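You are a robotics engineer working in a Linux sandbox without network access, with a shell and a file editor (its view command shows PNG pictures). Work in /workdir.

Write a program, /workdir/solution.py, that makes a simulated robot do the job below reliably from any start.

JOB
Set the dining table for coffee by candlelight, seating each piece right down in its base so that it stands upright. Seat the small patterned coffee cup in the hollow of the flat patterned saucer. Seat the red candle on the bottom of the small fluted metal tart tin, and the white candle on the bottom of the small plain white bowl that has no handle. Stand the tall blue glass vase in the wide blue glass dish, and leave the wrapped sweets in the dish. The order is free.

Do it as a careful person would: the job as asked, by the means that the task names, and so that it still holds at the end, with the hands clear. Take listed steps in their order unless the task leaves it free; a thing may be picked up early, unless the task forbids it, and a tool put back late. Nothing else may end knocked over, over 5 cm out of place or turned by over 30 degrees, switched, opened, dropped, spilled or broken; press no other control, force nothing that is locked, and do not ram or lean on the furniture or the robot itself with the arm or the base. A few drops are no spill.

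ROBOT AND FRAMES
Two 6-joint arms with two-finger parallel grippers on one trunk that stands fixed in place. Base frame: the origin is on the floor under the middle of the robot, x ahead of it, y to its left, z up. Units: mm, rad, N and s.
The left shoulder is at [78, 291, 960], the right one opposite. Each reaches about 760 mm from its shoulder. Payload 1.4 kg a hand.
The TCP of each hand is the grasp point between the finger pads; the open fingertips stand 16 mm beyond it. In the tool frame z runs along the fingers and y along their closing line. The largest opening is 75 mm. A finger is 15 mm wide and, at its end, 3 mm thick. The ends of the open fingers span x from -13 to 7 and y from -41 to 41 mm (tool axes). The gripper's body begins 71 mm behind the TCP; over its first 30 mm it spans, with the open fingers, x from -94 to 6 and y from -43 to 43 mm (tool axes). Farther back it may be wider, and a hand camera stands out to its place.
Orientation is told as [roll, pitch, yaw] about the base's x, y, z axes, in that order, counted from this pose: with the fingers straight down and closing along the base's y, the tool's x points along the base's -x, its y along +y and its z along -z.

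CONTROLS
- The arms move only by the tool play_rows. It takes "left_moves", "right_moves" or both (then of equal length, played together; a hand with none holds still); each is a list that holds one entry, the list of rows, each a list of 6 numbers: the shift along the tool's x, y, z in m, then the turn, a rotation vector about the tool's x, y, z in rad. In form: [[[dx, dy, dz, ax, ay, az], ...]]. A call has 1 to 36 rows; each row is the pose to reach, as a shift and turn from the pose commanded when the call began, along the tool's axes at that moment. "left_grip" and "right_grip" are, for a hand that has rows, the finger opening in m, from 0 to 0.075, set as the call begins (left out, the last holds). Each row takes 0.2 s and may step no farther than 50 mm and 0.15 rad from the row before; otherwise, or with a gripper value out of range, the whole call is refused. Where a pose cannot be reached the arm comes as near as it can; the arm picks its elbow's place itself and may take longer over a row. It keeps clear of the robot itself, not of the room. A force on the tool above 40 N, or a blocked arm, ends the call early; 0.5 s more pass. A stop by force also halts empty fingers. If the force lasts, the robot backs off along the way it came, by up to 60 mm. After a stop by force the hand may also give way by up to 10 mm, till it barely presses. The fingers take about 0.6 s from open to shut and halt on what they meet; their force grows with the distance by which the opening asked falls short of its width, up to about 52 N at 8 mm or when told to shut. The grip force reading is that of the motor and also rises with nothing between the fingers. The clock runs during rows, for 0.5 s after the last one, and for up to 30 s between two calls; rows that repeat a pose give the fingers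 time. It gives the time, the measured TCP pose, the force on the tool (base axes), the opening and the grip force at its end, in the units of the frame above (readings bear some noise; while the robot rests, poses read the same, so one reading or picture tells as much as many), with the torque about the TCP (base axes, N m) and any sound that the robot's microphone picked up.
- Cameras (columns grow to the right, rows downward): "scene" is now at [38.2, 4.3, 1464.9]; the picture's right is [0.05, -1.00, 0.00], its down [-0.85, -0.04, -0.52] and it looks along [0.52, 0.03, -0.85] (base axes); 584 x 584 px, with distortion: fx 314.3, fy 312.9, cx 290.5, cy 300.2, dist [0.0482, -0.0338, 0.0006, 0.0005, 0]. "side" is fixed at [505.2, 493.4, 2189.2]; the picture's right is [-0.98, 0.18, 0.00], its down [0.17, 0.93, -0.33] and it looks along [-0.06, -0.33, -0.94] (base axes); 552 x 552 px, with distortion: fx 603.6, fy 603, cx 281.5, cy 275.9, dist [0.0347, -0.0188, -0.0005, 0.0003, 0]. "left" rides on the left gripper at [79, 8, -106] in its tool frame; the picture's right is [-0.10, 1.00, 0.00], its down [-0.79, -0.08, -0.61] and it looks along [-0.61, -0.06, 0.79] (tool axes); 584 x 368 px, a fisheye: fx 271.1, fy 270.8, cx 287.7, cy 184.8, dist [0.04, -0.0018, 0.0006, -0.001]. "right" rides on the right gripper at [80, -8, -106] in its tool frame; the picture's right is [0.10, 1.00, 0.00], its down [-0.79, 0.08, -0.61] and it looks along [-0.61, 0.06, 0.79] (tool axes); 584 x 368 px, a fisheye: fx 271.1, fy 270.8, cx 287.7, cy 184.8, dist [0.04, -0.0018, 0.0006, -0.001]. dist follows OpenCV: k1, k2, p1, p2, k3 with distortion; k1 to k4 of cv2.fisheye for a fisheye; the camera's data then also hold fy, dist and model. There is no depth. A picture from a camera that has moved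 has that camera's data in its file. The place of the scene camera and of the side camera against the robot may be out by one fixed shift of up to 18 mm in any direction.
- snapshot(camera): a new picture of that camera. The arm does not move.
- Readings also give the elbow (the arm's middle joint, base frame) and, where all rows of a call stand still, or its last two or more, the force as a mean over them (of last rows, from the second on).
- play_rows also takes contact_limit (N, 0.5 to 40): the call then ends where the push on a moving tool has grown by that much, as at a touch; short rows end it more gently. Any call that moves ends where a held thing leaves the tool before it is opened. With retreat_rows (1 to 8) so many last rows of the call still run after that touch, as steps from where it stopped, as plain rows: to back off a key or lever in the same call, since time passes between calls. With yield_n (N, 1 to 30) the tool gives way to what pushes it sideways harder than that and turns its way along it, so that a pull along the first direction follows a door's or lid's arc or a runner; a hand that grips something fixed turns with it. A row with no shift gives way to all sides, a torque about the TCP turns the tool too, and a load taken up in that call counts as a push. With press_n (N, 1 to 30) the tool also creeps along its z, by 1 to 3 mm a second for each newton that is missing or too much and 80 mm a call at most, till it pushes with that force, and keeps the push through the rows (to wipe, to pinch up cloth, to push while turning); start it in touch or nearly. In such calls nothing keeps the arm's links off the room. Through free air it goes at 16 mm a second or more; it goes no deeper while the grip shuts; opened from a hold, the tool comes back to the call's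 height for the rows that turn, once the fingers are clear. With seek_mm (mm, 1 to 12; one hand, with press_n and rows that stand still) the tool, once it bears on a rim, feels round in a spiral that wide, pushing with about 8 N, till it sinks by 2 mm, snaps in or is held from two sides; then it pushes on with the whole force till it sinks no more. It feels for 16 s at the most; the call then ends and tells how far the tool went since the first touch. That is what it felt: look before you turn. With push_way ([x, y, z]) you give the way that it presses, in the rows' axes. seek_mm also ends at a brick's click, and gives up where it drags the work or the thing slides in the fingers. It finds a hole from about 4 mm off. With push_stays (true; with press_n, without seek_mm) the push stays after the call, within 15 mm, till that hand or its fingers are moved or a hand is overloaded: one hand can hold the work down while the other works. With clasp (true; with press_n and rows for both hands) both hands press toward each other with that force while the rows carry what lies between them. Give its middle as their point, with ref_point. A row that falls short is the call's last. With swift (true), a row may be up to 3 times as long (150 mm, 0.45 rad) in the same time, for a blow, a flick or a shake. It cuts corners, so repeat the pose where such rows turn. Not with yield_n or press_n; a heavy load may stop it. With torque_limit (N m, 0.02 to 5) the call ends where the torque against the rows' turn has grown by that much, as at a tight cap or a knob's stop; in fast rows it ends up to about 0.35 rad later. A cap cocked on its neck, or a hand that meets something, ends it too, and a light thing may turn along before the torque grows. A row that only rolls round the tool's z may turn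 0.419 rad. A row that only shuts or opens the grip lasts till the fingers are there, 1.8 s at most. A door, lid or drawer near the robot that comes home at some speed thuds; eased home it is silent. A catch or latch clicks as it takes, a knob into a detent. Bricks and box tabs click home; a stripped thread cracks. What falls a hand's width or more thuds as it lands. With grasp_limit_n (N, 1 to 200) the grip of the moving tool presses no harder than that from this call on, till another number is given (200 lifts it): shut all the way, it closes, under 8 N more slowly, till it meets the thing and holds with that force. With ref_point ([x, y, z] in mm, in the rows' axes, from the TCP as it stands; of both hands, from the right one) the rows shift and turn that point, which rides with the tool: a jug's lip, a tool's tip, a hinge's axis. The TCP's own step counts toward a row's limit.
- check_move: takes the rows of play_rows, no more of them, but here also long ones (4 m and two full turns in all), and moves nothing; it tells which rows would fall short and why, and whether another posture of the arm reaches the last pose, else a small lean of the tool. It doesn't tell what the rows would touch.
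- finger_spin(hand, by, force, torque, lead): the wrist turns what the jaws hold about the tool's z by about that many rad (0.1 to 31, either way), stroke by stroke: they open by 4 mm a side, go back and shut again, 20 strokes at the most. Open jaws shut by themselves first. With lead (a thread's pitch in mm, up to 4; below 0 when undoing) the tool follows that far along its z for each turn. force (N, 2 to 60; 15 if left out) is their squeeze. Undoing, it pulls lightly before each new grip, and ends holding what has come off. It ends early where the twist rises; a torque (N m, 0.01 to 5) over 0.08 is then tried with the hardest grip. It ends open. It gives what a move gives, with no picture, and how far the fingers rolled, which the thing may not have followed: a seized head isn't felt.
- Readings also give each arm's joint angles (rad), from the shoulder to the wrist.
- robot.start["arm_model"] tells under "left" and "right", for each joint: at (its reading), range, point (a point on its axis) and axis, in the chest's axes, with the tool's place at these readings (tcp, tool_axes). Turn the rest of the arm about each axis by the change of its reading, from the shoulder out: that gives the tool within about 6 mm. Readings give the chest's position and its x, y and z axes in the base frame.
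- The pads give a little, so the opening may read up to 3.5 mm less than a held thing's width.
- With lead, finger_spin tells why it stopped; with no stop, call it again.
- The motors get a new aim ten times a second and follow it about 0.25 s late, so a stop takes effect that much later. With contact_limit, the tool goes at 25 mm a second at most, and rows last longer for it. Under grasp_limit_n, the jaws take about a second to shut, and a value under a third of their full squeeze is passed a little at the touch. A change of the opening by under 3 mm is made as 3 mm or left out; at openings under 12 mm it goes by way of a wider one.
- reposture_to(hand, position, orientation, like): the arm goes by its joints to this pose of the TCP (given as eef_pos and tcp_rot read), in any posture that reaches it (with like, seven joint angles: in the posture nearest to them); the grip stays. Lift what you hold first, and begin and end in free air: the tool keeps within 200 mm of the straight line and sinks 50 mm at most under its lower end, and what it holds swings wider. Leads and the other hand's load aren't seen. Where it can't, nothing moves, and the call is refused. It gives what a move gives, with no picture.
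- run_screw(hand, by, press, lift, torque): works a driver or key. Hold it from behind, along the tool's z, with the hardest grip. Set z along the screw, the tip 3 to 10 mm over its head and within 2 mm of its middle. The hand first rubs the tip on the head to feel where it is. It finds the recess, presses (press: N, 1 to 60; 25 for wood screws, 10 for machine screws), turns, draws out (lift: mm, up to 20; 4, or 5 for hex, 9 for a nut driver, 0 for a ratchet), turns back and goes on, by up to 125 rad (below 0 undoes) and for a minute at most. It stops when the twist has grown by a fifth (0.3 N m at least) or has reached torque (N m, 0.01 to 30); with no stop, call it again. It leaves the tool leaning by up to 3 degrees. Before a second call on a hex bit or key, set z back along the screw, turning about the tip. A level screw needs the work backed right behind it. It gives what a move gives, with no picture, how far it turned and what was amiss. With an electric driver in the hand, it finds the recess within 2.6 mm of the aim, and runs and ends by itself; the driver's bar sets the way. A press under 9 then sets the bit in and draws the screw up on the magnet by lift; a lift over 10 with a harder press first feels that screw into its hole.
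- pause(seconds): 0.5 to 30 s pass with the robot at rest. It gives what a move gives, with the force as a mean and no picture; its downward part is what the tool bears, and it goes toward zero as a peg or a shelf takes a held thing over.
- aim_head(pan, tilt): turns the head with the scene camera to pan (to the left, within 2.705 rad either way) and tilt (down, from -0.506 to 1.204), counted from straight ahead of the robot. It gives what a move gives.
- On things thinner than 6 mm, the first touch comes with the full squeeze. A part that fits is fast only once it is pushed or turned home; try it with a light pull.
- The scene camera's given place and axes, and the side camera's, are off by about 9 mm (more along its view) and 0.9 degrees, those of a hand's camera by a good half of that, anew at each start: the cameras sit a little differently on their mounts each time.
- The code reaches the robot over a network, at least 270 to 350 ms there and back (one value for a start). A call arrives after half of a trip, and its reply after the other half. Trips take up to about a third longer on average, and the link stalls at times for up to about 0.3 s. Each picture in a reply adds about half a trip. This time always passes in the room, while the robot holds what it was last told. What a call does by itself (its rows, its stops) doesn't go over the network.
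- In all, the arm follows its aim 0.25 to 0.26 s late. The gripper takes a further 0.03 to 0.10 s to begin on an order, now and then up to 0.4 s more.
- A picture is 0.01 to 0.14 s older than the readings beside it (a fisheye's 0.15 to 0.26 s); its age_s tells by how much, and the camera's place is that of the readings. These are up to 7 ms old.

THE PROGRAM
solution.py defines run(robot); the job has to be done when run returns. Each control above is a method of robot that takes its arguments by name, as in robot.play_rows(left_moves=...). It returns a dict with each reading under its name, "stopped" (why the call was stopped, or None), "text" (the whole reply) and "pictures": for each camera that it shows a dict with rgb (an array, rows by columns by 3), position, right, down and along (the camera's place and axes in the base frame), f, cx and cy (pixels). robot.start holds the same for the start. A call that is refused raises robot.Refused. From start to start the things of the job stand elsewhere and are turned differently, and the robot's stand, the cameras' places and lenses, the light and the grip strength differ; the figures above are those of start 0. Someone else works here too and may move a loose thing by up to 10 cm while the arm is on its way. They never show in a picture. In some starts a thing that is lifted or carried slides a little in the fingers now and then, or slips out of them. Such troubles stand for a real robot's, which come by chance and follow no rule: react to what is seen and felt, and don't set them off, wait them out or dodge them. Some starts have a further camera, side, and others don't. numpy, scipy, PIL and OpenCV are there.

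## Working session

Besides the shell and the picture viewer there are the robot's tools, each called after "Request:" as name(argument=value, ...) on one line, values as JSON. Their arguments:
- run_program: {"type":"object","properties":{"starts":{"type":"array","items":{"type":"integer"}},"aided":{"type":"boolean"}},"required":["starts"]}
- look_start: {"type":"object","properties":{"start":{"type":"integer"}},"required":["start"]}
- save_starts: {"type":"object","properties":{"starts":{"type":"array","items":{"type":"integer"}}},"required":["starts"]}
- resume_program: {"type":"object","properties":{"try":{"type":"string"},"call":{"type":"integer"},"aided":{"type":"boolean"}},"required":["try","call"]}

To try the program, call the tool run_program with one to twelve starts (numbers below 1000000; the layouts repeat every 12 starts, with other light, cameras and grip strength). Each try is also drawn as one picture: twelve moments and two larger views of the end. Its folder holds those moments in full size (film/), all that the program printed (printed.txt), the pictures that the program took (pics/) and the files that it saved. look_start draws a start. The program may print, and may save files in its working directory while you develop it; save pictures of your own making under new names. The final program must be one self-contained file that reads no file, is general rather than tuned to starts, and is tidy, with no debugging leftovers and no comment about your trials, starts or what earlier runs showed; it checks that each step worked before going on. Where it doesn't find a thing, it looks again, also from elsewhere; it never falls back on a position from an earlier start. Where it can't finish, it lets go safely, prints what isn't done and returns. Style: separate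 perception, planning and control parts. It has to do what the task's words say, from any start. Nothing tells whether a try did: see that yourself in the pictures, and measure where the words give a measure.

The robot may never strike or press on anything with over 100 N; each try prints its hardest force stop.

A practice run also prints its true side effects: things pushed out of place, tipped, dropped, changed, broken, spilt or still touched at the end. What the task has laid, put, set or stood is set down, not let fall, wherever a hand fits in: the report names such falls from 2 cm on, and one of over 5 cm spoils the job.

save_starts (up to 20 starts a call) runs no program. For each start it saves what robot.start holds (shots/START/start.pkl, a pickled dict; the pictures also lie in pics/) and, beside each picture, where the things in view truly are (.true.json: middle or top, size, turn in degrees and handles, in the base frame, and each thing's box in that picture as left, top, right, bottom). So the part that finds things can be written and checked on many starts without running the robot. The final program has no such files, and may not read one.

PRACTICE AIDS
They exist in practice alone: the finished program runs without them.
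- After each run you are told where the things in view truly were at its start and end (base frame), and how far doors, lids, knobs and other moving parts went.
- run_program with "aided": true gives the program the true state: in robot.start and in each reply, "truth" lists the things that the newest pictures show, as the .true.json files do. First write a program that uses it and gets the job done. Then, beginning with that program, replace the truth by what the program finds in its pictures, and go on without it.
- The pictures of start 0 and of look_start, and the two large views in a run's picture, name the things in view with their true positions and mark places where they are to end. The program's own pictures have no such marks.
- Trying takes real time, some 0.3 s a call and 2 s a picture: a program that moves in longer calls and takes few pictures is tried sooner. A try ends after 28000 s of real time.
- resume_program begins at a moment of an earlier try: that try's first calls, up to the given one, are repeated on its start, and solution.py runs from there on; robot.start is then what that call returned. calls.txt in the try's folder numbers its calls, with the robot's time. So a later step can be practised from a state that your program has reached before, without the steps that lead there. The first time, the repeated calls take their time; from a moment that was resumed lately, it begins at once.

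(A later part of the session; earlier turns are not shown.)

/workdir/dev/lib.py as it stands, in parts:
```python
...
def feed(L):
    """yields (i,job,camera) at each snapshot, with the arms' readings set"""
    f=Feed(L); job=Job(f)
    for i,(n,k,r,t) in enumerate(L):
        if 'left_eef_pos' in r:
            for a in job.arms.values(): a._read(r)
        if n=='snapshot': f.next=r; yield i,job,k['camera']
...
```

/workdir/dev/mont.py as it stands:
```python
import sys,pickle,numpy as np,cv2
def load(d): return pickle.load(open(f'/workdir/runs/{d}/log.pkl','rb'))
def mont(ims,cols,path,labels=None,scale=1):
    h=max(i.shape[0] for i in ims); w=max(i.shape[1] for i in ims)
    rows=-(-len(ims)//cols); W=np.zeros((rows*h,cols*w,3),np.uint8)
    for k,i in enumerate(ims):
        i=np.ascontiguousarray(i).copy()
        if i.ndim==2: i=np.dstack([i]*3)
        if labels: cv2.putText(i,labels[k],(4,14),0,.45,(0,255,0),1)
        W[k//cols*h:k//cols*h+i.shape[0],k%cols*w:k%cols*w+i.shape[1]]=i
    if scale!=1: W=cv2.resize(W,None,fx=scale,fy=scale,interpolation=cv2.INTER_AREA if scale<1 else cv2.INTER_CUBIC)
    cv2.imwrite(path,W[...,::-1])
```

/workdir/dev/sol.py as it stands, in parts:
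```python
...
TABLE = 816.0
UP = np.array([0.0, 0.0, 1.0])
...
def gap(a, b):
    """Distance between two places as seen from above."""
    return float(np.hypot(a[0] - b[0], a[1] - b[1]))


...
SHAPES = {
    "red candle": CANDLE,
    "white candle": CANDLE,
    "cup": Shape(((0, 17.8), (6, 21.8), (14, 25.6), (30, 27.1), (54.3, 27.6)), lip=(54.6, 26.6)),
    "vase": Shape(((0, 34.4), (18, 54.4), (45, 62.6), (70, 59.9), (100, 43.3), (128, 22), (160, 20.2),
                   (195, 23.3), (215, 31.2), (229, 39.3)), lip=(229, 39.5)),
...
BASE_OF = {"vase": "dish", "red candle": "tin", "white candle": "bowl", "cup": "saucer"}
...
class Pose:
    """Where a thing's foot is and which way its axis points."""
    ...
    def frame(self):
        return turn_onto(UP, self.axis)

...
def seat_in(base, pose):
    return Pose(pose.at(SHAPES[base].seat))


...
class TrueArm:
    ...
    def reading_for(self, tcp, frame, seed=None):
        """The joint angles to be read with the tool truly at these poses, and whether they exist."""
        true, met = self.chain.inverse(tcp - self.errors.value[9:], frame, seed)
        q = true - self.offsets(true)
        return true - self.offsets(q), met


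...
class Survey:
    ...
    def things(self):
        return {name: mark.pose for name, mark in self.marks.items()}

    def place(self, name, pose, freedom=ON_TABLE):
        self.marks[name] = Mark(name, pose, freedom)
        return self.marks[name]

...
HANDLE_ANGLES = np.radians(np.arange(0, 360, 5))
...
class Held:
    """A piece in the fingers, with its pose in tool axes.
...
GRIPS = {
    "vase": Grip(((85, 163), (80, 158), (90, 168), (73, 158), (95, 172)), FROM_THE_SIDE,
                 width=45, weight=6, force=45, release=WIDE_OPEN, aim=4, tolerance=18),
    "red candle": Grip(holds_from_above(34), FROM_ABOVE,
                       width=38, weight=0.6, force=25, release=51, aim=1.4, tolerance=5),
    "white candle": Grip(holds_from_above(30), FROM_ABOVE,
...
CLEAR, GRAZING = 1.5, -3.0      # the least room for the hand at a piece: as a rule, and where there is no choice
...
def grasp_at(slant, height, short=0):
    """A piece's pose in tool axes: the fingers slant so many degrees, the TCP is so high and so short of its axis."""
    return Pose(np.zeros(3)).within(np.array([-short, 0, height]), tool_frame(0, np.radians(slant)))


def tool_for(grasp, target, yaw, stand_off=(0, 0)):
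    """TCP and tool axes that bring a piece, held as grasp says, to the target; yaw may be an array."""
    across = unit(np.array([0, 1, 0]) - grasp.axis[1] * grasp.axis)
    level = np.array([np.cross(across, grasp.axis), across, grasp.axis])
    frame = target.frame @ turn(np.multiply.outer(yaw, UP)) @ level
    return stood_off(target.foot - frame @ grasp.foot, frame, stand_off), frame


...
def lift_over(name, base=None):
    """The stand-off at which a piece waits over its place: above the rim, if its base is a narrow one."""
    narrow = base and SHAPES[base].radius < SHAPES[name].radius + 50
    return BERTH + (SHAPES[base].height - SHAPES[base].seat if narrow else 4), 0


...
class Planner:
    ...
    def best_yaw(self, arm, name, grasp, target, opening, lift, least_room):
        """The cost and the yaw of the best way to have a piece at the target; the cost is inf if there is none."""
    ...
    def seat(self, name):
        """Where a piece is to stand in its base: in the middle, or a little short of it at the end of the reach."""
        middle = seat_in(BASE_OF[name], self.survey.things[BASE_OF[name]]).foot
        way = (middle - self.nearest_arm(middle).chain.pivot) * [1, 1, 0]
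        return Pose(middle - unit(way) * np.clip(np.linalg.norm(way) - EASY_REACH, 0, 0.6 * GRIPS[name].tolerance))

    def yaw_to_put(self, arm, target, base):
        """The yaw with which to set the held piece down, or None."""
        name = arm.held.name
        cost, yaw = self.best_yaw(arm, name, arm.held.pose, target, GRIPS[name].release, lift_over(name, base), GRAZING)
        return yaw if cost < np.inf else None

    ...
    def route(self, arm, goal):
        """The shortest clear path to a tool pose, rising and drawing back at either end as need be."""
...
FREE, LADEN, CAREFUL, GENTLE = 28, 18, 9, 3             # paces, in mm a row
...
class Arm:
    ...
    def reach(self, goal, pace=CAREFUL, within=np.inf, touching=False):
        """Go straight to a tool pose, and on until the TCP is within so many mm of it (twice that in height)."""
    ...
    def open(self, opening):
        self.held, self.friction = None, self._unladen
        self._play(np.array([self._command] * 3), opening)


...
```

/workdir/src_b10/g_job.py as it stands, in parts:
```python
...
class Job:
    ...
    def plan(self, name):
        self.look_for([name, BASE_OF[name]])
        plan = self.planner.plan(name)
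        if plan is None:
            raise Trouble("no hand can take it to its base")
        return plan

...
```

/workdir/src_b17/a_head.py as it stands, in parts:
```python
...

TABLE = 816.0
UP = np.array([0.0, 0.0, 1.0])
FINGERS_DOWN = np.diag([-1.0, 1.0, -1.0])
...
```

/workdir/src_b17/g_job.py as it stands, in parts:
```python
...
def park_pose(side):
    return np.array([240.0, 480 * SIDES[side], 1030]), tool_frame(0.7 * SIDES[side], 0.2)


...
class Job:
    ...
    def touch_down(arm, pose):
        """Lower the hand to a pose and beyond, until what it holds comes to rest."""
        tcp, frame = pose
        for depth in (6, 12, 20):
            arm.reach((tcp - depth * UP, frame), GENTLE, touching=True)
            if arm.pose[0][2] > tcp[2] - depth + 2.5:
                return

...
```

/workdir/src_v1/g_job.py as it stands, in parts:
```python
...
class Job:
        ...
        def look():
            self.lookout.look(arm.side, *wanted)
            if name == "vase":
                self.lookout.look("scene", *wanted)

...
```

View /workdir/runs/017_start99/film.png

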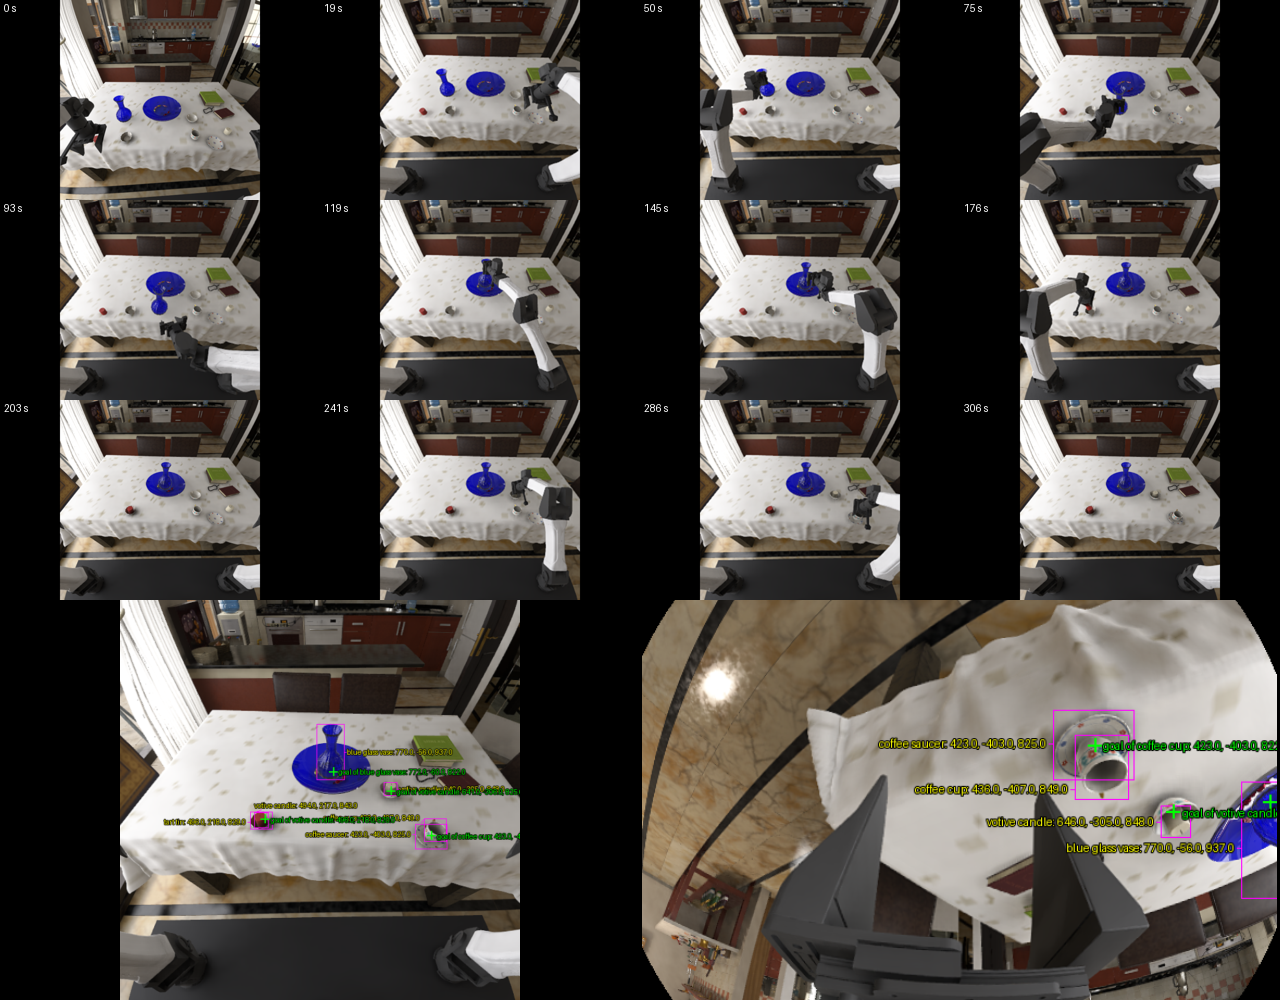

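```bash
cd /workdir/dev; export OMP_NUM_THREADS=1; (python3 replay.py 017_start101 88 117 > /tmp/r1.txt; python3 replay.py 017_start97 98 128 > /tmp/r2.txt) & python3 replay.py 017_start99 92 144 > /tmp/r3.txt; wait; cat /tmp/r1.txt /tmp/r2.txt /tmp/r3.txt | cut -c1-170
```

```text
88 r  to[ 710. -303.  942.] err[-0.2  0.9  3.4] w51.2 F[ 9.  0. -0.]
89 look r Dbw whit[ 748.7 -304.2  825. ] 
91 r  to[ 240. -480. 1030.] err[-2.2 -0.   1.1] w75.2 F[ 2.  1. -2.]
92 look s Dbcrstvw 
93 r  to[ 430. -281.  928.] err[-1.8  1.4 -1.6] w75.2 F[-4.  0. -1.]
94 look r Dbcst cup[ 465.4 -279.1  816. ] 
95 r  to[ 457. -280.  892.] err[1.3 0.4 0.2] w75.2 F[-3. -0.  1.]
96 look r Dcs cup[ 465.3 -278.9  816.1] 
97 r  to[ 465. -279.  848.] err[1.4 0.1 0.4] w75.2 F[0. 0. 2.]
98 look r cs cup[ 465.7 -279.2  816.1] 
100 look r Ds held[ 466.3 -278.1  816.2] l0.2 in[13.1 -0.  29.3] | TRUE fee cup [467, -276, 843] t0
101 r  to[ 467. -278.  876.] err[-0.7 -0.3 -0.3] w54.0 F[ 0.  0. -4.]
102 look r Dsv held[ 463.6 -277.5  843.7] l0.4 in[13.1 -0.  29.3] | TRUE fee cup [465, -276, 870] t0
103 r  to[ 493. -395.  886.] err[-0.4  1.1  1. ] w54.8 F[-7.  2. -2.]
104 look r Ds sauc[ 491.9 -394.9  815.8] held[ 492.1 -392.1  841.2] l0.0 in[18.1 -0.  41.8] | TRUE fee cup [491, -392, 868] t6
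105 r  to[ 493. -395.  877.] err[-0.4 -0.4 -0.7] w54.8 F[1. 2. 1.]
106 look r Ds held[ 491.6 -395.9  831.4] l0.3 in[18.1 -0.  41.8] | TRUE fee cup [491, -395, 858] t6
107 r T to[ 493. -395.  861.] err[ 2.3 -1.3  7.4] w54.8 F[-0.  1.  3.]
108 look r Ds held[ 494.3 -396.9  823.3] l0.5 in[18.1 -0.  41.8] | TRUE fee cup [493, -396, 850] t5
111 r  to[ 488. -394.  913.] err[-1.3 -0.2 -2.9] w74.8 F[ 0.  0. -2.]
112 look r Dcs cup[ 488.7 -397.3  821.3] l0.7 | TRUE fee cup [489, -397, 849] t0
113 r  to[ 461. -388.  949.] err[-1.4  1.  -1.1] w74.8 F[ 6. -2.  1.]
114 look r Dbcs cup[ 488.4 -397.4  820.9] l0.8 
115 r  to[ 240. -480. 1030.] err[ 2.7 -0.5  3.8] w74.8 F[ 1. -0. -3.]
116 look s Dbcrstvw 
The vase is seated in the dish.
The red candle is seated in the tin.
The white candle is seated in the bowl.
The cup is seated in the saucer.
98 look r Dbvw whit[ 634.9 -200.9  824.1] l0.8 | TRUE  candle [647, -195, 848] t0 nds cup [646, -195, 834] t0
99 r  to[ 601. -207.  929.] err[-3.2 -0.2 -1.6] w51.3 F[8. 1. 0.]
100 look r bvw whit[ 634.4 -201.   824.1] 
102 r  to[ 240. -480. 1030.] err[-0.3 -1.  -2.1] w74.9 F[-2.  2. -3.]
103 look s Dbcrstvw 
104 r  to[ 446. -234.  928.] err[2.  1.5 1. ] w74.9 F[-5. -2. -2.]
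105 look r Dbcs cup[ 478.3 -247.3  816. ] 
106 r  to[ 471. -244.  892.] err[ 0.7 -1.4  2.3] w74.9 F[-4. -0.  1.]
107 look r Dbcs cup[ 478.2 -247.2  816. ] 
108 r  to[ 478. -247.  848.] err[0.7 0.6 0.3] w74.9 F[-0.  0.  2.]
109 look r cs cup[ 478.3 -247.2  816.1] 
111 look r Ds held[ 477.8 -247.4  816. ] l0.3 in[11.   0.  27.3] | TRUE fee cup [484, -233, 843] t0
112 r  to[ 478. -247.  873.] err[-0.6 -0.2 -0.4] w52.8 F[ 0.  0. -4.]
113 look r Ds held[ 476.7 -247.3  843.3] l0.8 in[11.   0.  27.3] | TRUE fee cup [483, -234, 870] t1
114 r  to[ 511. -374.  883.] err[-1.8 -0.4 -2.1] w52.8 F[-6.  1. -1.]
115 look r Dbsw sauc[ 510.9 -373.9  815.9] held[ 510.7 -373.4  852.7] l0.3 in[11.   0.  27.3] | TRUE fee cup [515, -360, 880] t0
116 r  to[ 511. -374.  861.] err[-0.4  0.7 -1.6] w52.8 F[2. 1. 2.]
117 look r Dbsw held[ 510.7 -373.2  830.7] l0.1 in[11.   0.  27.3] | TRUE fee cup [515, -360, 858] t0
118 r T to[ 511. -374.  845.] err[2.7 0.4 5.4] w52.8 F[1. 1. 3.]
119 look r Dbsw held[ 513.5 -373.2  821.7] l0.3 in[11.   0.  27.3] | TRUE fee cup [518, -360, 849] t0
122 r  to[ 506. -372.  896.] err[ 0.3 -0.2  0.6] w74.9 F[-0. -0. -2.]
123 look r Dbcsw cup[ 513.7 -373.2  822.4] 
124 r  to[ 479. -368.  932.] err[-0.7 -0.6  0.6] w74.9 F[ 5. -0.  0.]
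125 look r Dbcsw cup[ 513.5 -373.3  822.2] l0.6 
126 r  to[ 240. -480. 1030.] err[-1.2  0.6 -1.4] w74.9 F[ 0.  2. -2.]
127 look s Dbcrstvw 
The vase is seated in the dish.
The red candle is seated in the tin.
The white candle is seated in the bowl.
The cup is seated in the saucer.
92 r  to[ 476. -520.  926.] err[ 0.6 -1.6  4.9] w75.0 F[-5.  2. -1.]
93 look r bw whit[ 510.2 -538.4  816. ] 
94 r  to[ 500. -533.  890.] err[ 0.4 -0.   0.8] w75.0 F[-6.  3.  1.]
95 look r bw whit[ 509.9 -538.1  816.1] 
96 r  to[ 506. -536.  846.] err[ 0.   1.5 -1.9] w75.0 F[ 0. -1.  2.]
97 look r bw whit[ 509.3 -538.   816.2] 
99 look r b held[ 509.4 -537.5  817.1] l0.2 in[15.  -0.  23.5] | TRUE  candle [501, -535, 839] t0
100 r  to[ 508. -537.  873.] err[-1.7  0.4 -0.6] w38.8 F[ 1.  0. -3.]
101 look r b held[ 506.8 -536.6  843.9] l0.4 in[15.  -0.  23.5] | TRUE  candle [500, -534, 865] t0
102 r  to[ 644. -306.  903.] err[ 1.7 -2.5 10. ] w38.8 F[ 6. -0.  1.]
103 look r Dbv bowl[ 645.7 -305.2  816. ] held[ 649.7 -310.1  885.8] l1.3 in[15.  -0.  23.5] | TRUE  candle [643, -311, 909] t1
104 r  to[ 644. -305.  863.] err[-3.   3.4 -3. ] w38.8 F[ 5. -0.  1.]
105 r  to[ 644. -305.  863.] err[-0.7 -1.  -2.8] w38.8 F[-9.  1. -1.]
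106 r  to[ 644. -305.  863.] err[-0.7  0.6 -2.1] w38.8 F[ 0.  0. -1.]
107 look r Db held[ 644.2 -305.3  832.4] l0.6 in[15.  -0.  23.5] | TRUE  candle [639, -306, 856] t1
108 r T to[ 644. -306.  847.] err[ 4.6 -0.3  4.8] w38.8 F[ 3. -0.  2.]
109 look r Db held[ 650.5 -304.3  824.5] l0.8 in[15.  -0.  23.5] | TRUE  candle [645, -305, 848] t1 nds cup [641, -306, 834] t0
112 r  to[ 641. -306.  895.] err[-2.1 -1.4 -5.4] w50.8 F[ 6.  0. -0.]
113 look r Dbvw whit[ 649.3 -304.1  825.5] l0.8 | TRUE  candle [646, -305, 848] t0
114 r  to[ 615. -311.  931.] err[-3.7  0.  -9. ] w50.8 F[10.  1.  0.]
115 look r Dbvw whit[ 648.9 -304.2  825.5] 
117 r  to[ 240. -480. 1030.] err[-3.1 -0.5  1.5] w75.0 F[ 3. -0. -0.]
118 look s Dbcrstvw 
119 r  to[ 444. -279.  928.] err[7.6 3.7 2. ] w75.0 F[-1. -1. -0.]
120 look r Dbcsw cup[ 478.9 -277.1  816.2] 
121 r  to[ 471. -278.  892.] err[-0.   1.5 -0.8] w75.0 F[-4. -1. -1.]
122 look r Dbcsw cup[ 478.9 -277.   816.3] 
123 r  to[ 479. -277.  848.] err[ 2.8 -1.   2.6] w75.0 F[-1.  0.  2.]
124 r  to[ 479. -277.  848.] err[-2.5 -0.2  0. ] w75.0 F[2. 0. 1.]
125 look r cs cup[ 478.9 -277.   816.4] 
127 look r Ds held[ 478.7 -277.1  816.8] l0.1 in[ 8.8  0.  30.2] 
128 r  to[ 476. -277.  876.] err[-2.9 -0.4 -7.4] w54.6 F[ 1.  1. -2.]
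129 look r Ds held[ 475.  -277.3  837. ] l1.1 in[ 8.8  0.  30.2] | TRUE fee cup [481, -276, 863] t1
130 r  to[ 426. -404.  885.] err[ 2.8 -0.4  2.7] w54.6 F[ 0.  1. -0.]
131 look r Dbsv sauc[ 428.6 -404.5  815.9] held[ 431.8 -403.9  856.6] l0.3 in[ 8.8  0.  30.2] | TRUE fee cup [437, -405, 882] t0
132 r  to[ 426. -404.  863.] err[ 0.5 -0.5 -0.3] w54.6 F[-1.  0.  1.]
133 look r Dbsv held[ 429.  -405.2  831.6] l0.3 in[ 8.8  0.  30.2] | TRUE fee cup [434, -407, 858] t0
134 r T to[ 426. -404.  847.] err[ 2.4 -1.2  6.7] w54.6 F[ 1. -0.  6.]
135 look r Ds held[ 431.1 -406.1  822.5] l0.7 in[ 8.8  0.  30.2] | TRUE fee cup [436, -407, 849] t0  saucer [423, -403, 824] t0
138 r  to[ 421. -402.  898.] err[-1.7  1.3 -5.8] w74.7 F[-1. -0. -3.]
139 look r Dcsv cup[ 431.6 -405.3  822.3] | TRUE  saucer [423, -403, 825] t0
140 r  to[ 395. -395.  934.] err[ 0.9 -0.8  1.3] w74.7 F[ 1. -2. -2.]
141 look r Dbcsv cup[ 431.6 -405.5  822.1] l0.8 
142 r  to[ 240. -480. 1030.] err[-2.9  1.2 -3.2] w74.7 F[-2.  3. -3.]
143 look s Dbcrstvw 
The vase is seated in the dish.
The red candle is seated in the tin.
The white candle is seated in the bowl.
The cup is seated in the saucer.
```

```bash
cd /workdir; python3 - <<'EOF'
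def sub(p,a,b):
    s=open(p).read(); assert s.count(a)==1,(p,a,s.count(a)); open(p,'w').write(s.replace(a,b))
sub('src/g_job.py','''        tcp, frame = pose
        for depth in (6, 12, 20):
            arm.reach((tcp - depth * UP, frame), GENTLE, touching=True)
''','''        tcp, frame = pose
        way = 0.6 * frame[2, 2] * frame[:, 2] * [1, 1, 0] - UP      # a slanted hand yields forward, so it aims back
        for depth in (5, 11, 19):
            arm.reach((tcp + depth * way, frame), GENTLE, touching=True)
''')
EOF
cat > dev/t40.py <<'EOF'
"""t40.py a b: planner and routes on made-up layouts"""
from lib import *
import time,sol
RNG={'white candle':(400,610,-560,-350),'bowl':(600,760,-370,-150),'cup':(420,580,-300,10),'saucer':(410,610,-420,-210),
 'red candle':(430,610,360,530),'tin':(430,570,190,390),'vase':(590,760,210,530),'dish':(620,790,-80,140)}
L=load('004_start12')
for i,job,cam in feed(L):
    job.lookout.look(cam,*(SHAPES if cam=='scene' else ()))
job.lookout.is_bare=lambda *a:True
for a in job.arms.values(): a.true.last_shot=None
def goto(a,pose): a.q=a.true.reading_for(*pose)[0]
for seed in range(int(sys.argv[1]),int(sys.argv[2])):
    r=np.random.default_rng(seed)
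    while True:
        P={n:np.array([r.uniform(*v[:2]),r.uniform(*v[2:]),TABLE]) for n,v in RNG.items()}
        if all(gap(P[a],P[b])>SHAPES[a].radius+SHAPES[b].radius+22+(20 if 'cup' in (a,b) else 0) for a in P for b in P if a<b): break
    job.survey.shots=[]
    for n in P: job.survey.place(n,Pose(P[n]))
    h=r.uniform(0,6.28); job.survey.marks['cup'].votes=np.cos(HANDLE_ANGLES-h)
    t=time.time(); line=''; bad=False; todo=list(BASE_OF); tries=0
    while todo and tries<9:
        n=todo.pop(0); b=BASE_OF[n]; tries+=1
        p=job.planner.plan(n)
        if p is None: line+=f' | {n} NONE'; todo.append(n); continue
        a=job.arms[p.side]; th=job.survey.things; tgt=p.spot or job.planner.seat(n); g=GRIPS[n]
        line+=' | %s %s s%.0f'%(n[:4],p.side[0],np.degrees(np.arccos(-p.grasp.axis[2])))+(' spot' if p.spot else '')
        try:
            st='approach'; goto(a,park_pose(a.side)); a.width=75; a.held=None
            job.planner.route(a,tool_for(p.grasp,th[n],p.yaw,g.stand_offs[0]))
            st='carry'; tcp,fr=tool_for(p.grasp,th[n],p.yaw); goto(a,(tcp+lift_over(n)[0]*UP,fr)); a.width=g.width
            job.survey.marks.pop(n); a.held=Held(n,p.grasp); bb=None if p.spot else b
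            yaw=job.planner.yaw_to_put(a,tgt,bb)
            job.planner.route(a,tool_for(p.grasp,tgt,yaw,lift_over(n,bb)))
            st='leave'; a.held=None; job.survey.place(n,tgt); a.width=75
            goto(a,tool_for(p.grasp,tgt,yaw,g.stand_offs[::-1][1])); job.planner.route(a,park_pose(a.side))
        except Exception as e:
            line+=' FAIL %s %s'%(st,e); bad=True; a.held=None; job.survey.place(n,tgt)
        if p.spot: todo.insert(0,n)
    if todo or bad or 'NONE' in line: print(seed,'BAD' if todo or bad else 'late',line,{n[:4]:tuple(int(v) for v in P[n][:2]) for n in P},'h%.0f'%np.degrees(h),flush=True)
    elif 'spot' in line: print(seed,'relay',line,flush=True)
print('done')
EOF
cd dev; export OMP_NUM_THREADS=1; (timeout 560 python3 t40.py 0 40 > /tmp/p1.txt 2>&1 &  timeout 560 python3 t40.py 40 80 > /tmp/p2.txt 2>&1; wait); cat /tmp/p1.txt /tmp/p2.txt
```

```text
3 relay  | vase l s85 spot | vase r s90 | red  l s22 | whit r s36 | cup r s22
5 relay  | vase l s85 spot | vase r s85 | red  l s22 | whit r s46 | cup r s22
21 relay  | vase l s85 spot | vase r s85 | red  l s22 | whit r s56 | cup r s22
34 relay  | vase l s85 spot | vase r s85 | red  l s22 | whit r s42 | cup r s22
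38 relay  | vase l s85 spot | vase r s85 | red  l s22 | whit r s30 | cup r s22
done
46 relay  | vase l s85 spot | vase r s85 | red  l s22 | whit r s42 | cup r s22
48 relay  | vase l s85 spot | vase r s90 | red  l s22 | whit r s42 | cup r s22
52 BAD  | vase NONE | red  l s22 | whit r s56 | cup r s22 | vase NONE | vase NONE | vase NONE | vase NONE | vase NONE {'whit': (502, -474), 'bowl': (722, -354), 'cup': (499, -32), 'sauc': (492, -256), 'red ': (528, 391), 'tin': (538, 240), 'vase': (693, 299), 'dish': (789, -10)} h112
58 BAD  | vase NONE | red  l s22 | whit r s56 | cup r s22 | vase NONE | vase NONE | vase NONE | vase NONE | vase NONE {'whit': (573, -486), 'bowl': (722, -264), 'cup': (425, -6), 'sauc': (595, -321), 'red ': (474, 369), 'tin': (481, 224), 'vase': (706, 332), 'dish': (785, -5)} h262
71 BAD  | vase NONE | red  l s22 | whit r s36 | cup r s22 | vase NONE | vase NONE | vase NONE | vase NONE | vase NONE {'whit': (580, -542), 'bowl': (647, -358), 'cup': (539, -191), 'sauc': (513, -410), 'red ': (464, 489), 'tin': (444, 216), 'vase': (657, 448), 'dish': (789, -17)} h240
done
```

```bash
cd /workdir/dev; cat > t41.py <<'EOF'
from lib import *
import time,sol
L=load('004_start12')
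for i,job,cam in feed(L):
    job.lookout.look(cam,*(SHAPES if cam=='scene' else ()))
for a in job.arms.values(): a.true.last_shot=None
a=job.arms['right']
for n,b,y in (('vase','dish',-10),('white candle','bowl',-300),('cup','saucer',-300)):
  for x in range(750,840,6):
    job.survey.marks.clear(); job.survey.place(b,Pose(np.array([x,y,TABLE])))
    tgt=seat_in(b,job.survey.things[b])
    r=[(h[0],job.planner.best_yaw(a,n,grasp_at(*h),tgt,GRIPS[n].release,lift_over(n,b),CLEAR)[0]) for h in GRIPS[n].holds]
    print(n,x,'%.0f'%gap(tgt.foot,a.chain.pivot),[(s,round(float(c),1)) for s,c in r if c<np.inf])
EOF
export OMP_NUM_THREADS=1; python3 t41.py
```

```text
vase 750 749 [(85, 1.8), (90, 1.4), (95, 1.4)]
vase 756 754 [(85, 2.8), (90, 1.6), (95, 1.5)]
vase 762 760 [(90, 2.0), (95, 1.6)]
vase 768 765 [(95, 2.0)]
vase 774 771 []
vase 780 776 []
vase 786 782 []
vase 792 788 []
vase 798 793 []
vase 804 799 []
vase 810 804 []
vase 816 810 []
vase 822 816 []
vase 828 821 []
vase 834 827 []
white candle 750 690 [(56, 5.2), (59, 4.5), (62, 4.2)]
white candle 756 696 [(56, 5.6), (59, 4.6), (62, 4.2)]
white candle 762 702 [(59, 4.7), (62, 4.3)]
white candle 768 708 [(59, 5.3), (62, 4.3)]
white candle 774 714 [(62, 4.6)]
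white candle 780 720 []
white candle 786 726 []
white candle 792 732 []
white candle 798 738 []
white candle 804 744 []
white candle 810 750 []
white candle 816 756 []
white candle 822 762 []
white candle 828 768 []
white candle 834 774 []
cup 750 690 [(53, 2.9), (56, 2.5), (59, 2.6), (62, 3.0)]
cup 756 696 [(56, 2.7), (59, 2.7), (62, 3.0)]
cup 762 702 [(56, 3.2), (59, 2.7), (62, 3.0)]
cup 768 708 [(59, 2.9), (62, 3.0)]
cup 774 714 [(59, 3.8), (62, 3.1)]
cup 780 720 [(62, 3.5)]
cup 786 726 []
cup 792 732 []
cup 798 738 []
cup 804 744 []
cup 810 750 []
cup 816 756 []
cup 822 762 []
cup 828 768 []
cup 834 774 []
```

```bash
cd /workdir; dev/build.sh final; python3 - <<'EOF'
import ast,re,collections
s=open('solution.py').read(); t=ast.parse(s)
uses=collections.Counter()
for n in ast.walk(t):
    if isinstance(n,ast.Name) and isinstance(n.ctx,ast.Load): uses[n.id]+=1
    if isinstance(n,ast.Attribute) and isinstance(n.ctx,ast.Load): uses[n.attr]+=1
for n in ast.walk(t):
    if isinstance(n,(ast.FunctionDef,ast.ClassDef)) and not uses[n.name] and not n.name.startswith('__'): print('unused def',n.name)
    if isinstance(n,ast.Name) and isinstance(n.ctx,ast.Store) and not uses[n.id] and n.id!='_': print('unused name',n.id,n.lineno)
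    if isinstance(n,ast.Attribute) and isinstance(n.ctx,ast.Store) and not uses[n.attr]: print('unused attr',n.attr,n.lineno)
    if isinstance(n,(ast.Import,ast.ImportFrom)):
        for a in n.names:
            if not uses[a.asname or a.name]: print('unused import',a.name)
for f in ast.walk(t):
    if isinstance(f,ast.FunctionDef):
        loc={n.id for n in ast.walk(f) if isinstance(n,ast.Name) and isinstance(n.ctx,ast.Load)}
        for n in ast.walk(f):
            if isinstance(n,ast.Name) and isinstance(n.ctx,ast.Store) and n.id not in loc and n.id!='_': print('unused local',f.name,n.id)
        for a in f.args.args:
            if a.arg not in loc and a.arg!='self': print('unused arg',f.name,a.arg)
print([i+1 for i,l in enumerate(s.split('\n')) if len(l)>120])
print(re.findall(r'.*(?:open\(|pickle|truth|trial|debug).*',s))
EOF
sed -n 70,80p src/b_vision.py; grep -n "#" solution.py | grep -v "====" | cut -c1-170 | sed -n 1,90p
```

```text
2046 solution.py
[]
['        self.open(opening)', '    def open(self, opening):', '            arm.open(max(arm.width, self.at_piece[arm.side].release))', '            arm.open(WIDE_OPEN)', '            arm.open(plan.opening)']
        hull = cv2.convexHull(pixels)
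        cv2.fillConvexPoly(self.blocked, hull, 1)
        cv2.polylines(self.blocked, [hull], True, 1, 2 * margin + 1)

    def block_spheres(self, centres, radii):
        ahead = (centres - self.eye) @ self.frame[:, 2] > 0.55 * np.linalg.norm(centres - self.eye, axis=1)
        for centre, radius, pixel in zip(centres[ahead], radii[ahead], self.project(centres[ahead])):
            way = unit(centre - self.eye)
            size = (radius + 8) / self.mm_per_pixel(centre) / (1 if self.fisheye else way @ self.frame[:, 2]) ** 1.5
            cv2.circle(self.blocked, tuple(int(v) for v in np.round(pixel)), int(size) + 2, 1, -1)

28:STRETCHED = 0.3                 # the elbow's angle just short of straight
29:FINGER_EDGE = np.array([        # outline of a finger in tool axes, y counted from its pad
47:# Geometry
160:# The things of the job
166:    profile: tuple              # the outside
167:    lip: tuple                  # the edge that shows where the rim is seen against the thing itself
168:    line: tuple = None          # a thin dark ring painted on top
169:    seat: float = None          # of a base: the height of its inner bottom
197:CUP_HANDLE = ((43, 29), (41, 38), (39, 47), (31, 45), (23, 43), (21, 35), (19, 28))     # (height, radius)
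286:# Perception: outlines in one picture
289:DIRECTIONS = 12                 # edge directions told apart in a search
798:# Perception: all pictures together
801:ARM_ERRORS = [0.04] * 6 + [0.02] * 3 + [3.0] * 3        # joint offsets, sag under gravity, shift of the shoulder
802:ARM_WOBBLE = np.array([1.5, 1.5, 2, 4, 4, 4]) / 1000    # what these leave unexplained in one posture
805:ON_TABLE = (60, 60, 0.3, 0.003, 0.003, 0.003)           # how free a thing is to differ from its first pose
825:        self.rough = False          # whether it was seen from too far to tell how it lies
826:        self.confirmed = False      # whether it has shown beyond doubt
827:        self.misses = 0             # in how many pictures in a row it should have shown and did not
828:        self.votes = 0.0            # what its pictures say on where its handle or its wick is
841:        self.mount = None           # the camera's place and axes in tool axes
991:# Perception: looking
994:SLIDES = range(0, 33, 4)                                        # how far in all a held piece may shift down its axis
995:SWINGS = 0.14 * np.arange(-5, 6)                                # and turn round the closing line
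996:HEAD_AHEAD = (0.0, 0.9)                                         # pan and tilt
998:TABLE_TOP = np.array([640, 0, TABLE + 20]), (260, 620)          # middle and half size of where things may stand
1001:        "bowl": 0.47, "dish": 0.5}                              # the outline score that leaves no doubt
1002:VAGUE = 7.0                                                     # a thing's place in a view is in doubt from here on
1003:LIKELY = 0.75                                                   # the share of it that will do where a thing is expected
1069:        self.dropped = set()        # the pieces that may not be standing
1275:# Planning
1281:    holds: tuple                # the arguments of grasp_at, the handiest first
1282:    stand_offs: tuple           # where the hand stops to look on its way in; it leaves the same way
1283:    width: float                # what the opening reads with the piece held
1286:    release: float              # the opening that lets go
1287:    aim: float                  # how well the piece is centred before it goes down
1288:    tolerance: float            # how far off centre it may end
1315:BERTH = 24                      # how wide of all things a hand travels; it also allows for a piece sliding down in it
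1317:CLEAR, GRAZING = 1.5, -3.0      # the least room for the hand at a piece: as a rule, and where there is no choice
1318:EASY_REACH = 752                # from the axis of an arm's first joint
1319:MAP_BELOW = 150                 # a distance map begins this far below the thing's foot
1572:# Control
1575:DEAD_BAND = np.array([4, 13, 13, 11, 5, 4]) / 1000      # how far each joint trails its command, at a guess
1576:GIVE = np.array([8.3, 8.3, 8.5, 63, 63, 63]) / 1e6      # how far each joint yields, for each N mm that it bears
1577:DRAG = 1.4 / 1e6                                        # and how much its dead band grows with that
1578:HEAVY = 3.0                                             # N
1580:FREE, LADEN, CAREFUL, GENTLE = 28, 18, 9, 3             # paces, in mm a row
1719:            # A call that ends with the tool far below its command counts as blocked, so let friction bear its share.
1768:# The job
1771:MOST_ATTEMPTS = 6               # for each piece
1773:LOOSE = 9                       # a piece that slides this far as it is lifted is set back and taken anew
1774:SIGHT_ERROR = 1.5               # how far a piece may seem off centre without being so
1775:HOVER = 10                      # how high above its place a piece is centred
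1796:        self.at_piece = {}          # for a hand that is round a piece, that piece's grip
1797:        self.set_back = set()       # the pieces that have been set back for a better hold
1830:    # ---- looking around ----
1881:    # ---- moving about ----
1916:    # ---- carrying a piece ----
1993:        way = 0.6 * frame[2, 2] * frame[:, 2] * [1, 1, 0] - UP      # a slanted hand yields forward, so it aims back
```

```bash
cd /workdir; python3 - <<'EOF'
def sub(p,a,b,n=1):
    s=open(p).read(); assert s.count(a)==n,(p,a,s.count(a)); open(p,'w').write(s.replace(a,b))
V="VAGUE = 7.0                                                     # a thing's place in a view is in doubt from here on\n"
K="LIKELY = 0.75                                                   # the share of it that will do where a thing is expected\n"
sub('src/d_lookout.py',V+K,K+V)
sub('src/a_head.py','TABLE = 816.0\n','TABLE = 816.0                   # the height of its top\n')
sub('src/f_control.py','self.open(opening)','self.open_to(opening)')
sub('src/f_control.py','def open(self, opening)','def open_to(self, opening)')
sub('src/g_job.py','arm.open(','arm.open_to(',3)
EOF
sed -i 's/\.open(/.open_to(/g' dev/x_drop.py; grep -n "open" dev/x_drop.py; dev/build.sh final; awk 'length>120' solution.py; python3 -c "import solution; print(solution.run)"; rm -rf __pycache__; cp -r src src_b18
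```

```text
15:        job.travel(arm,tool_for(held.pose,target,yaw)); arm.open_to(WIDE_OPEN); print('dropped at',len(robot.log))
2046 solution.py
<function run at 0x7f737a28d620>
```

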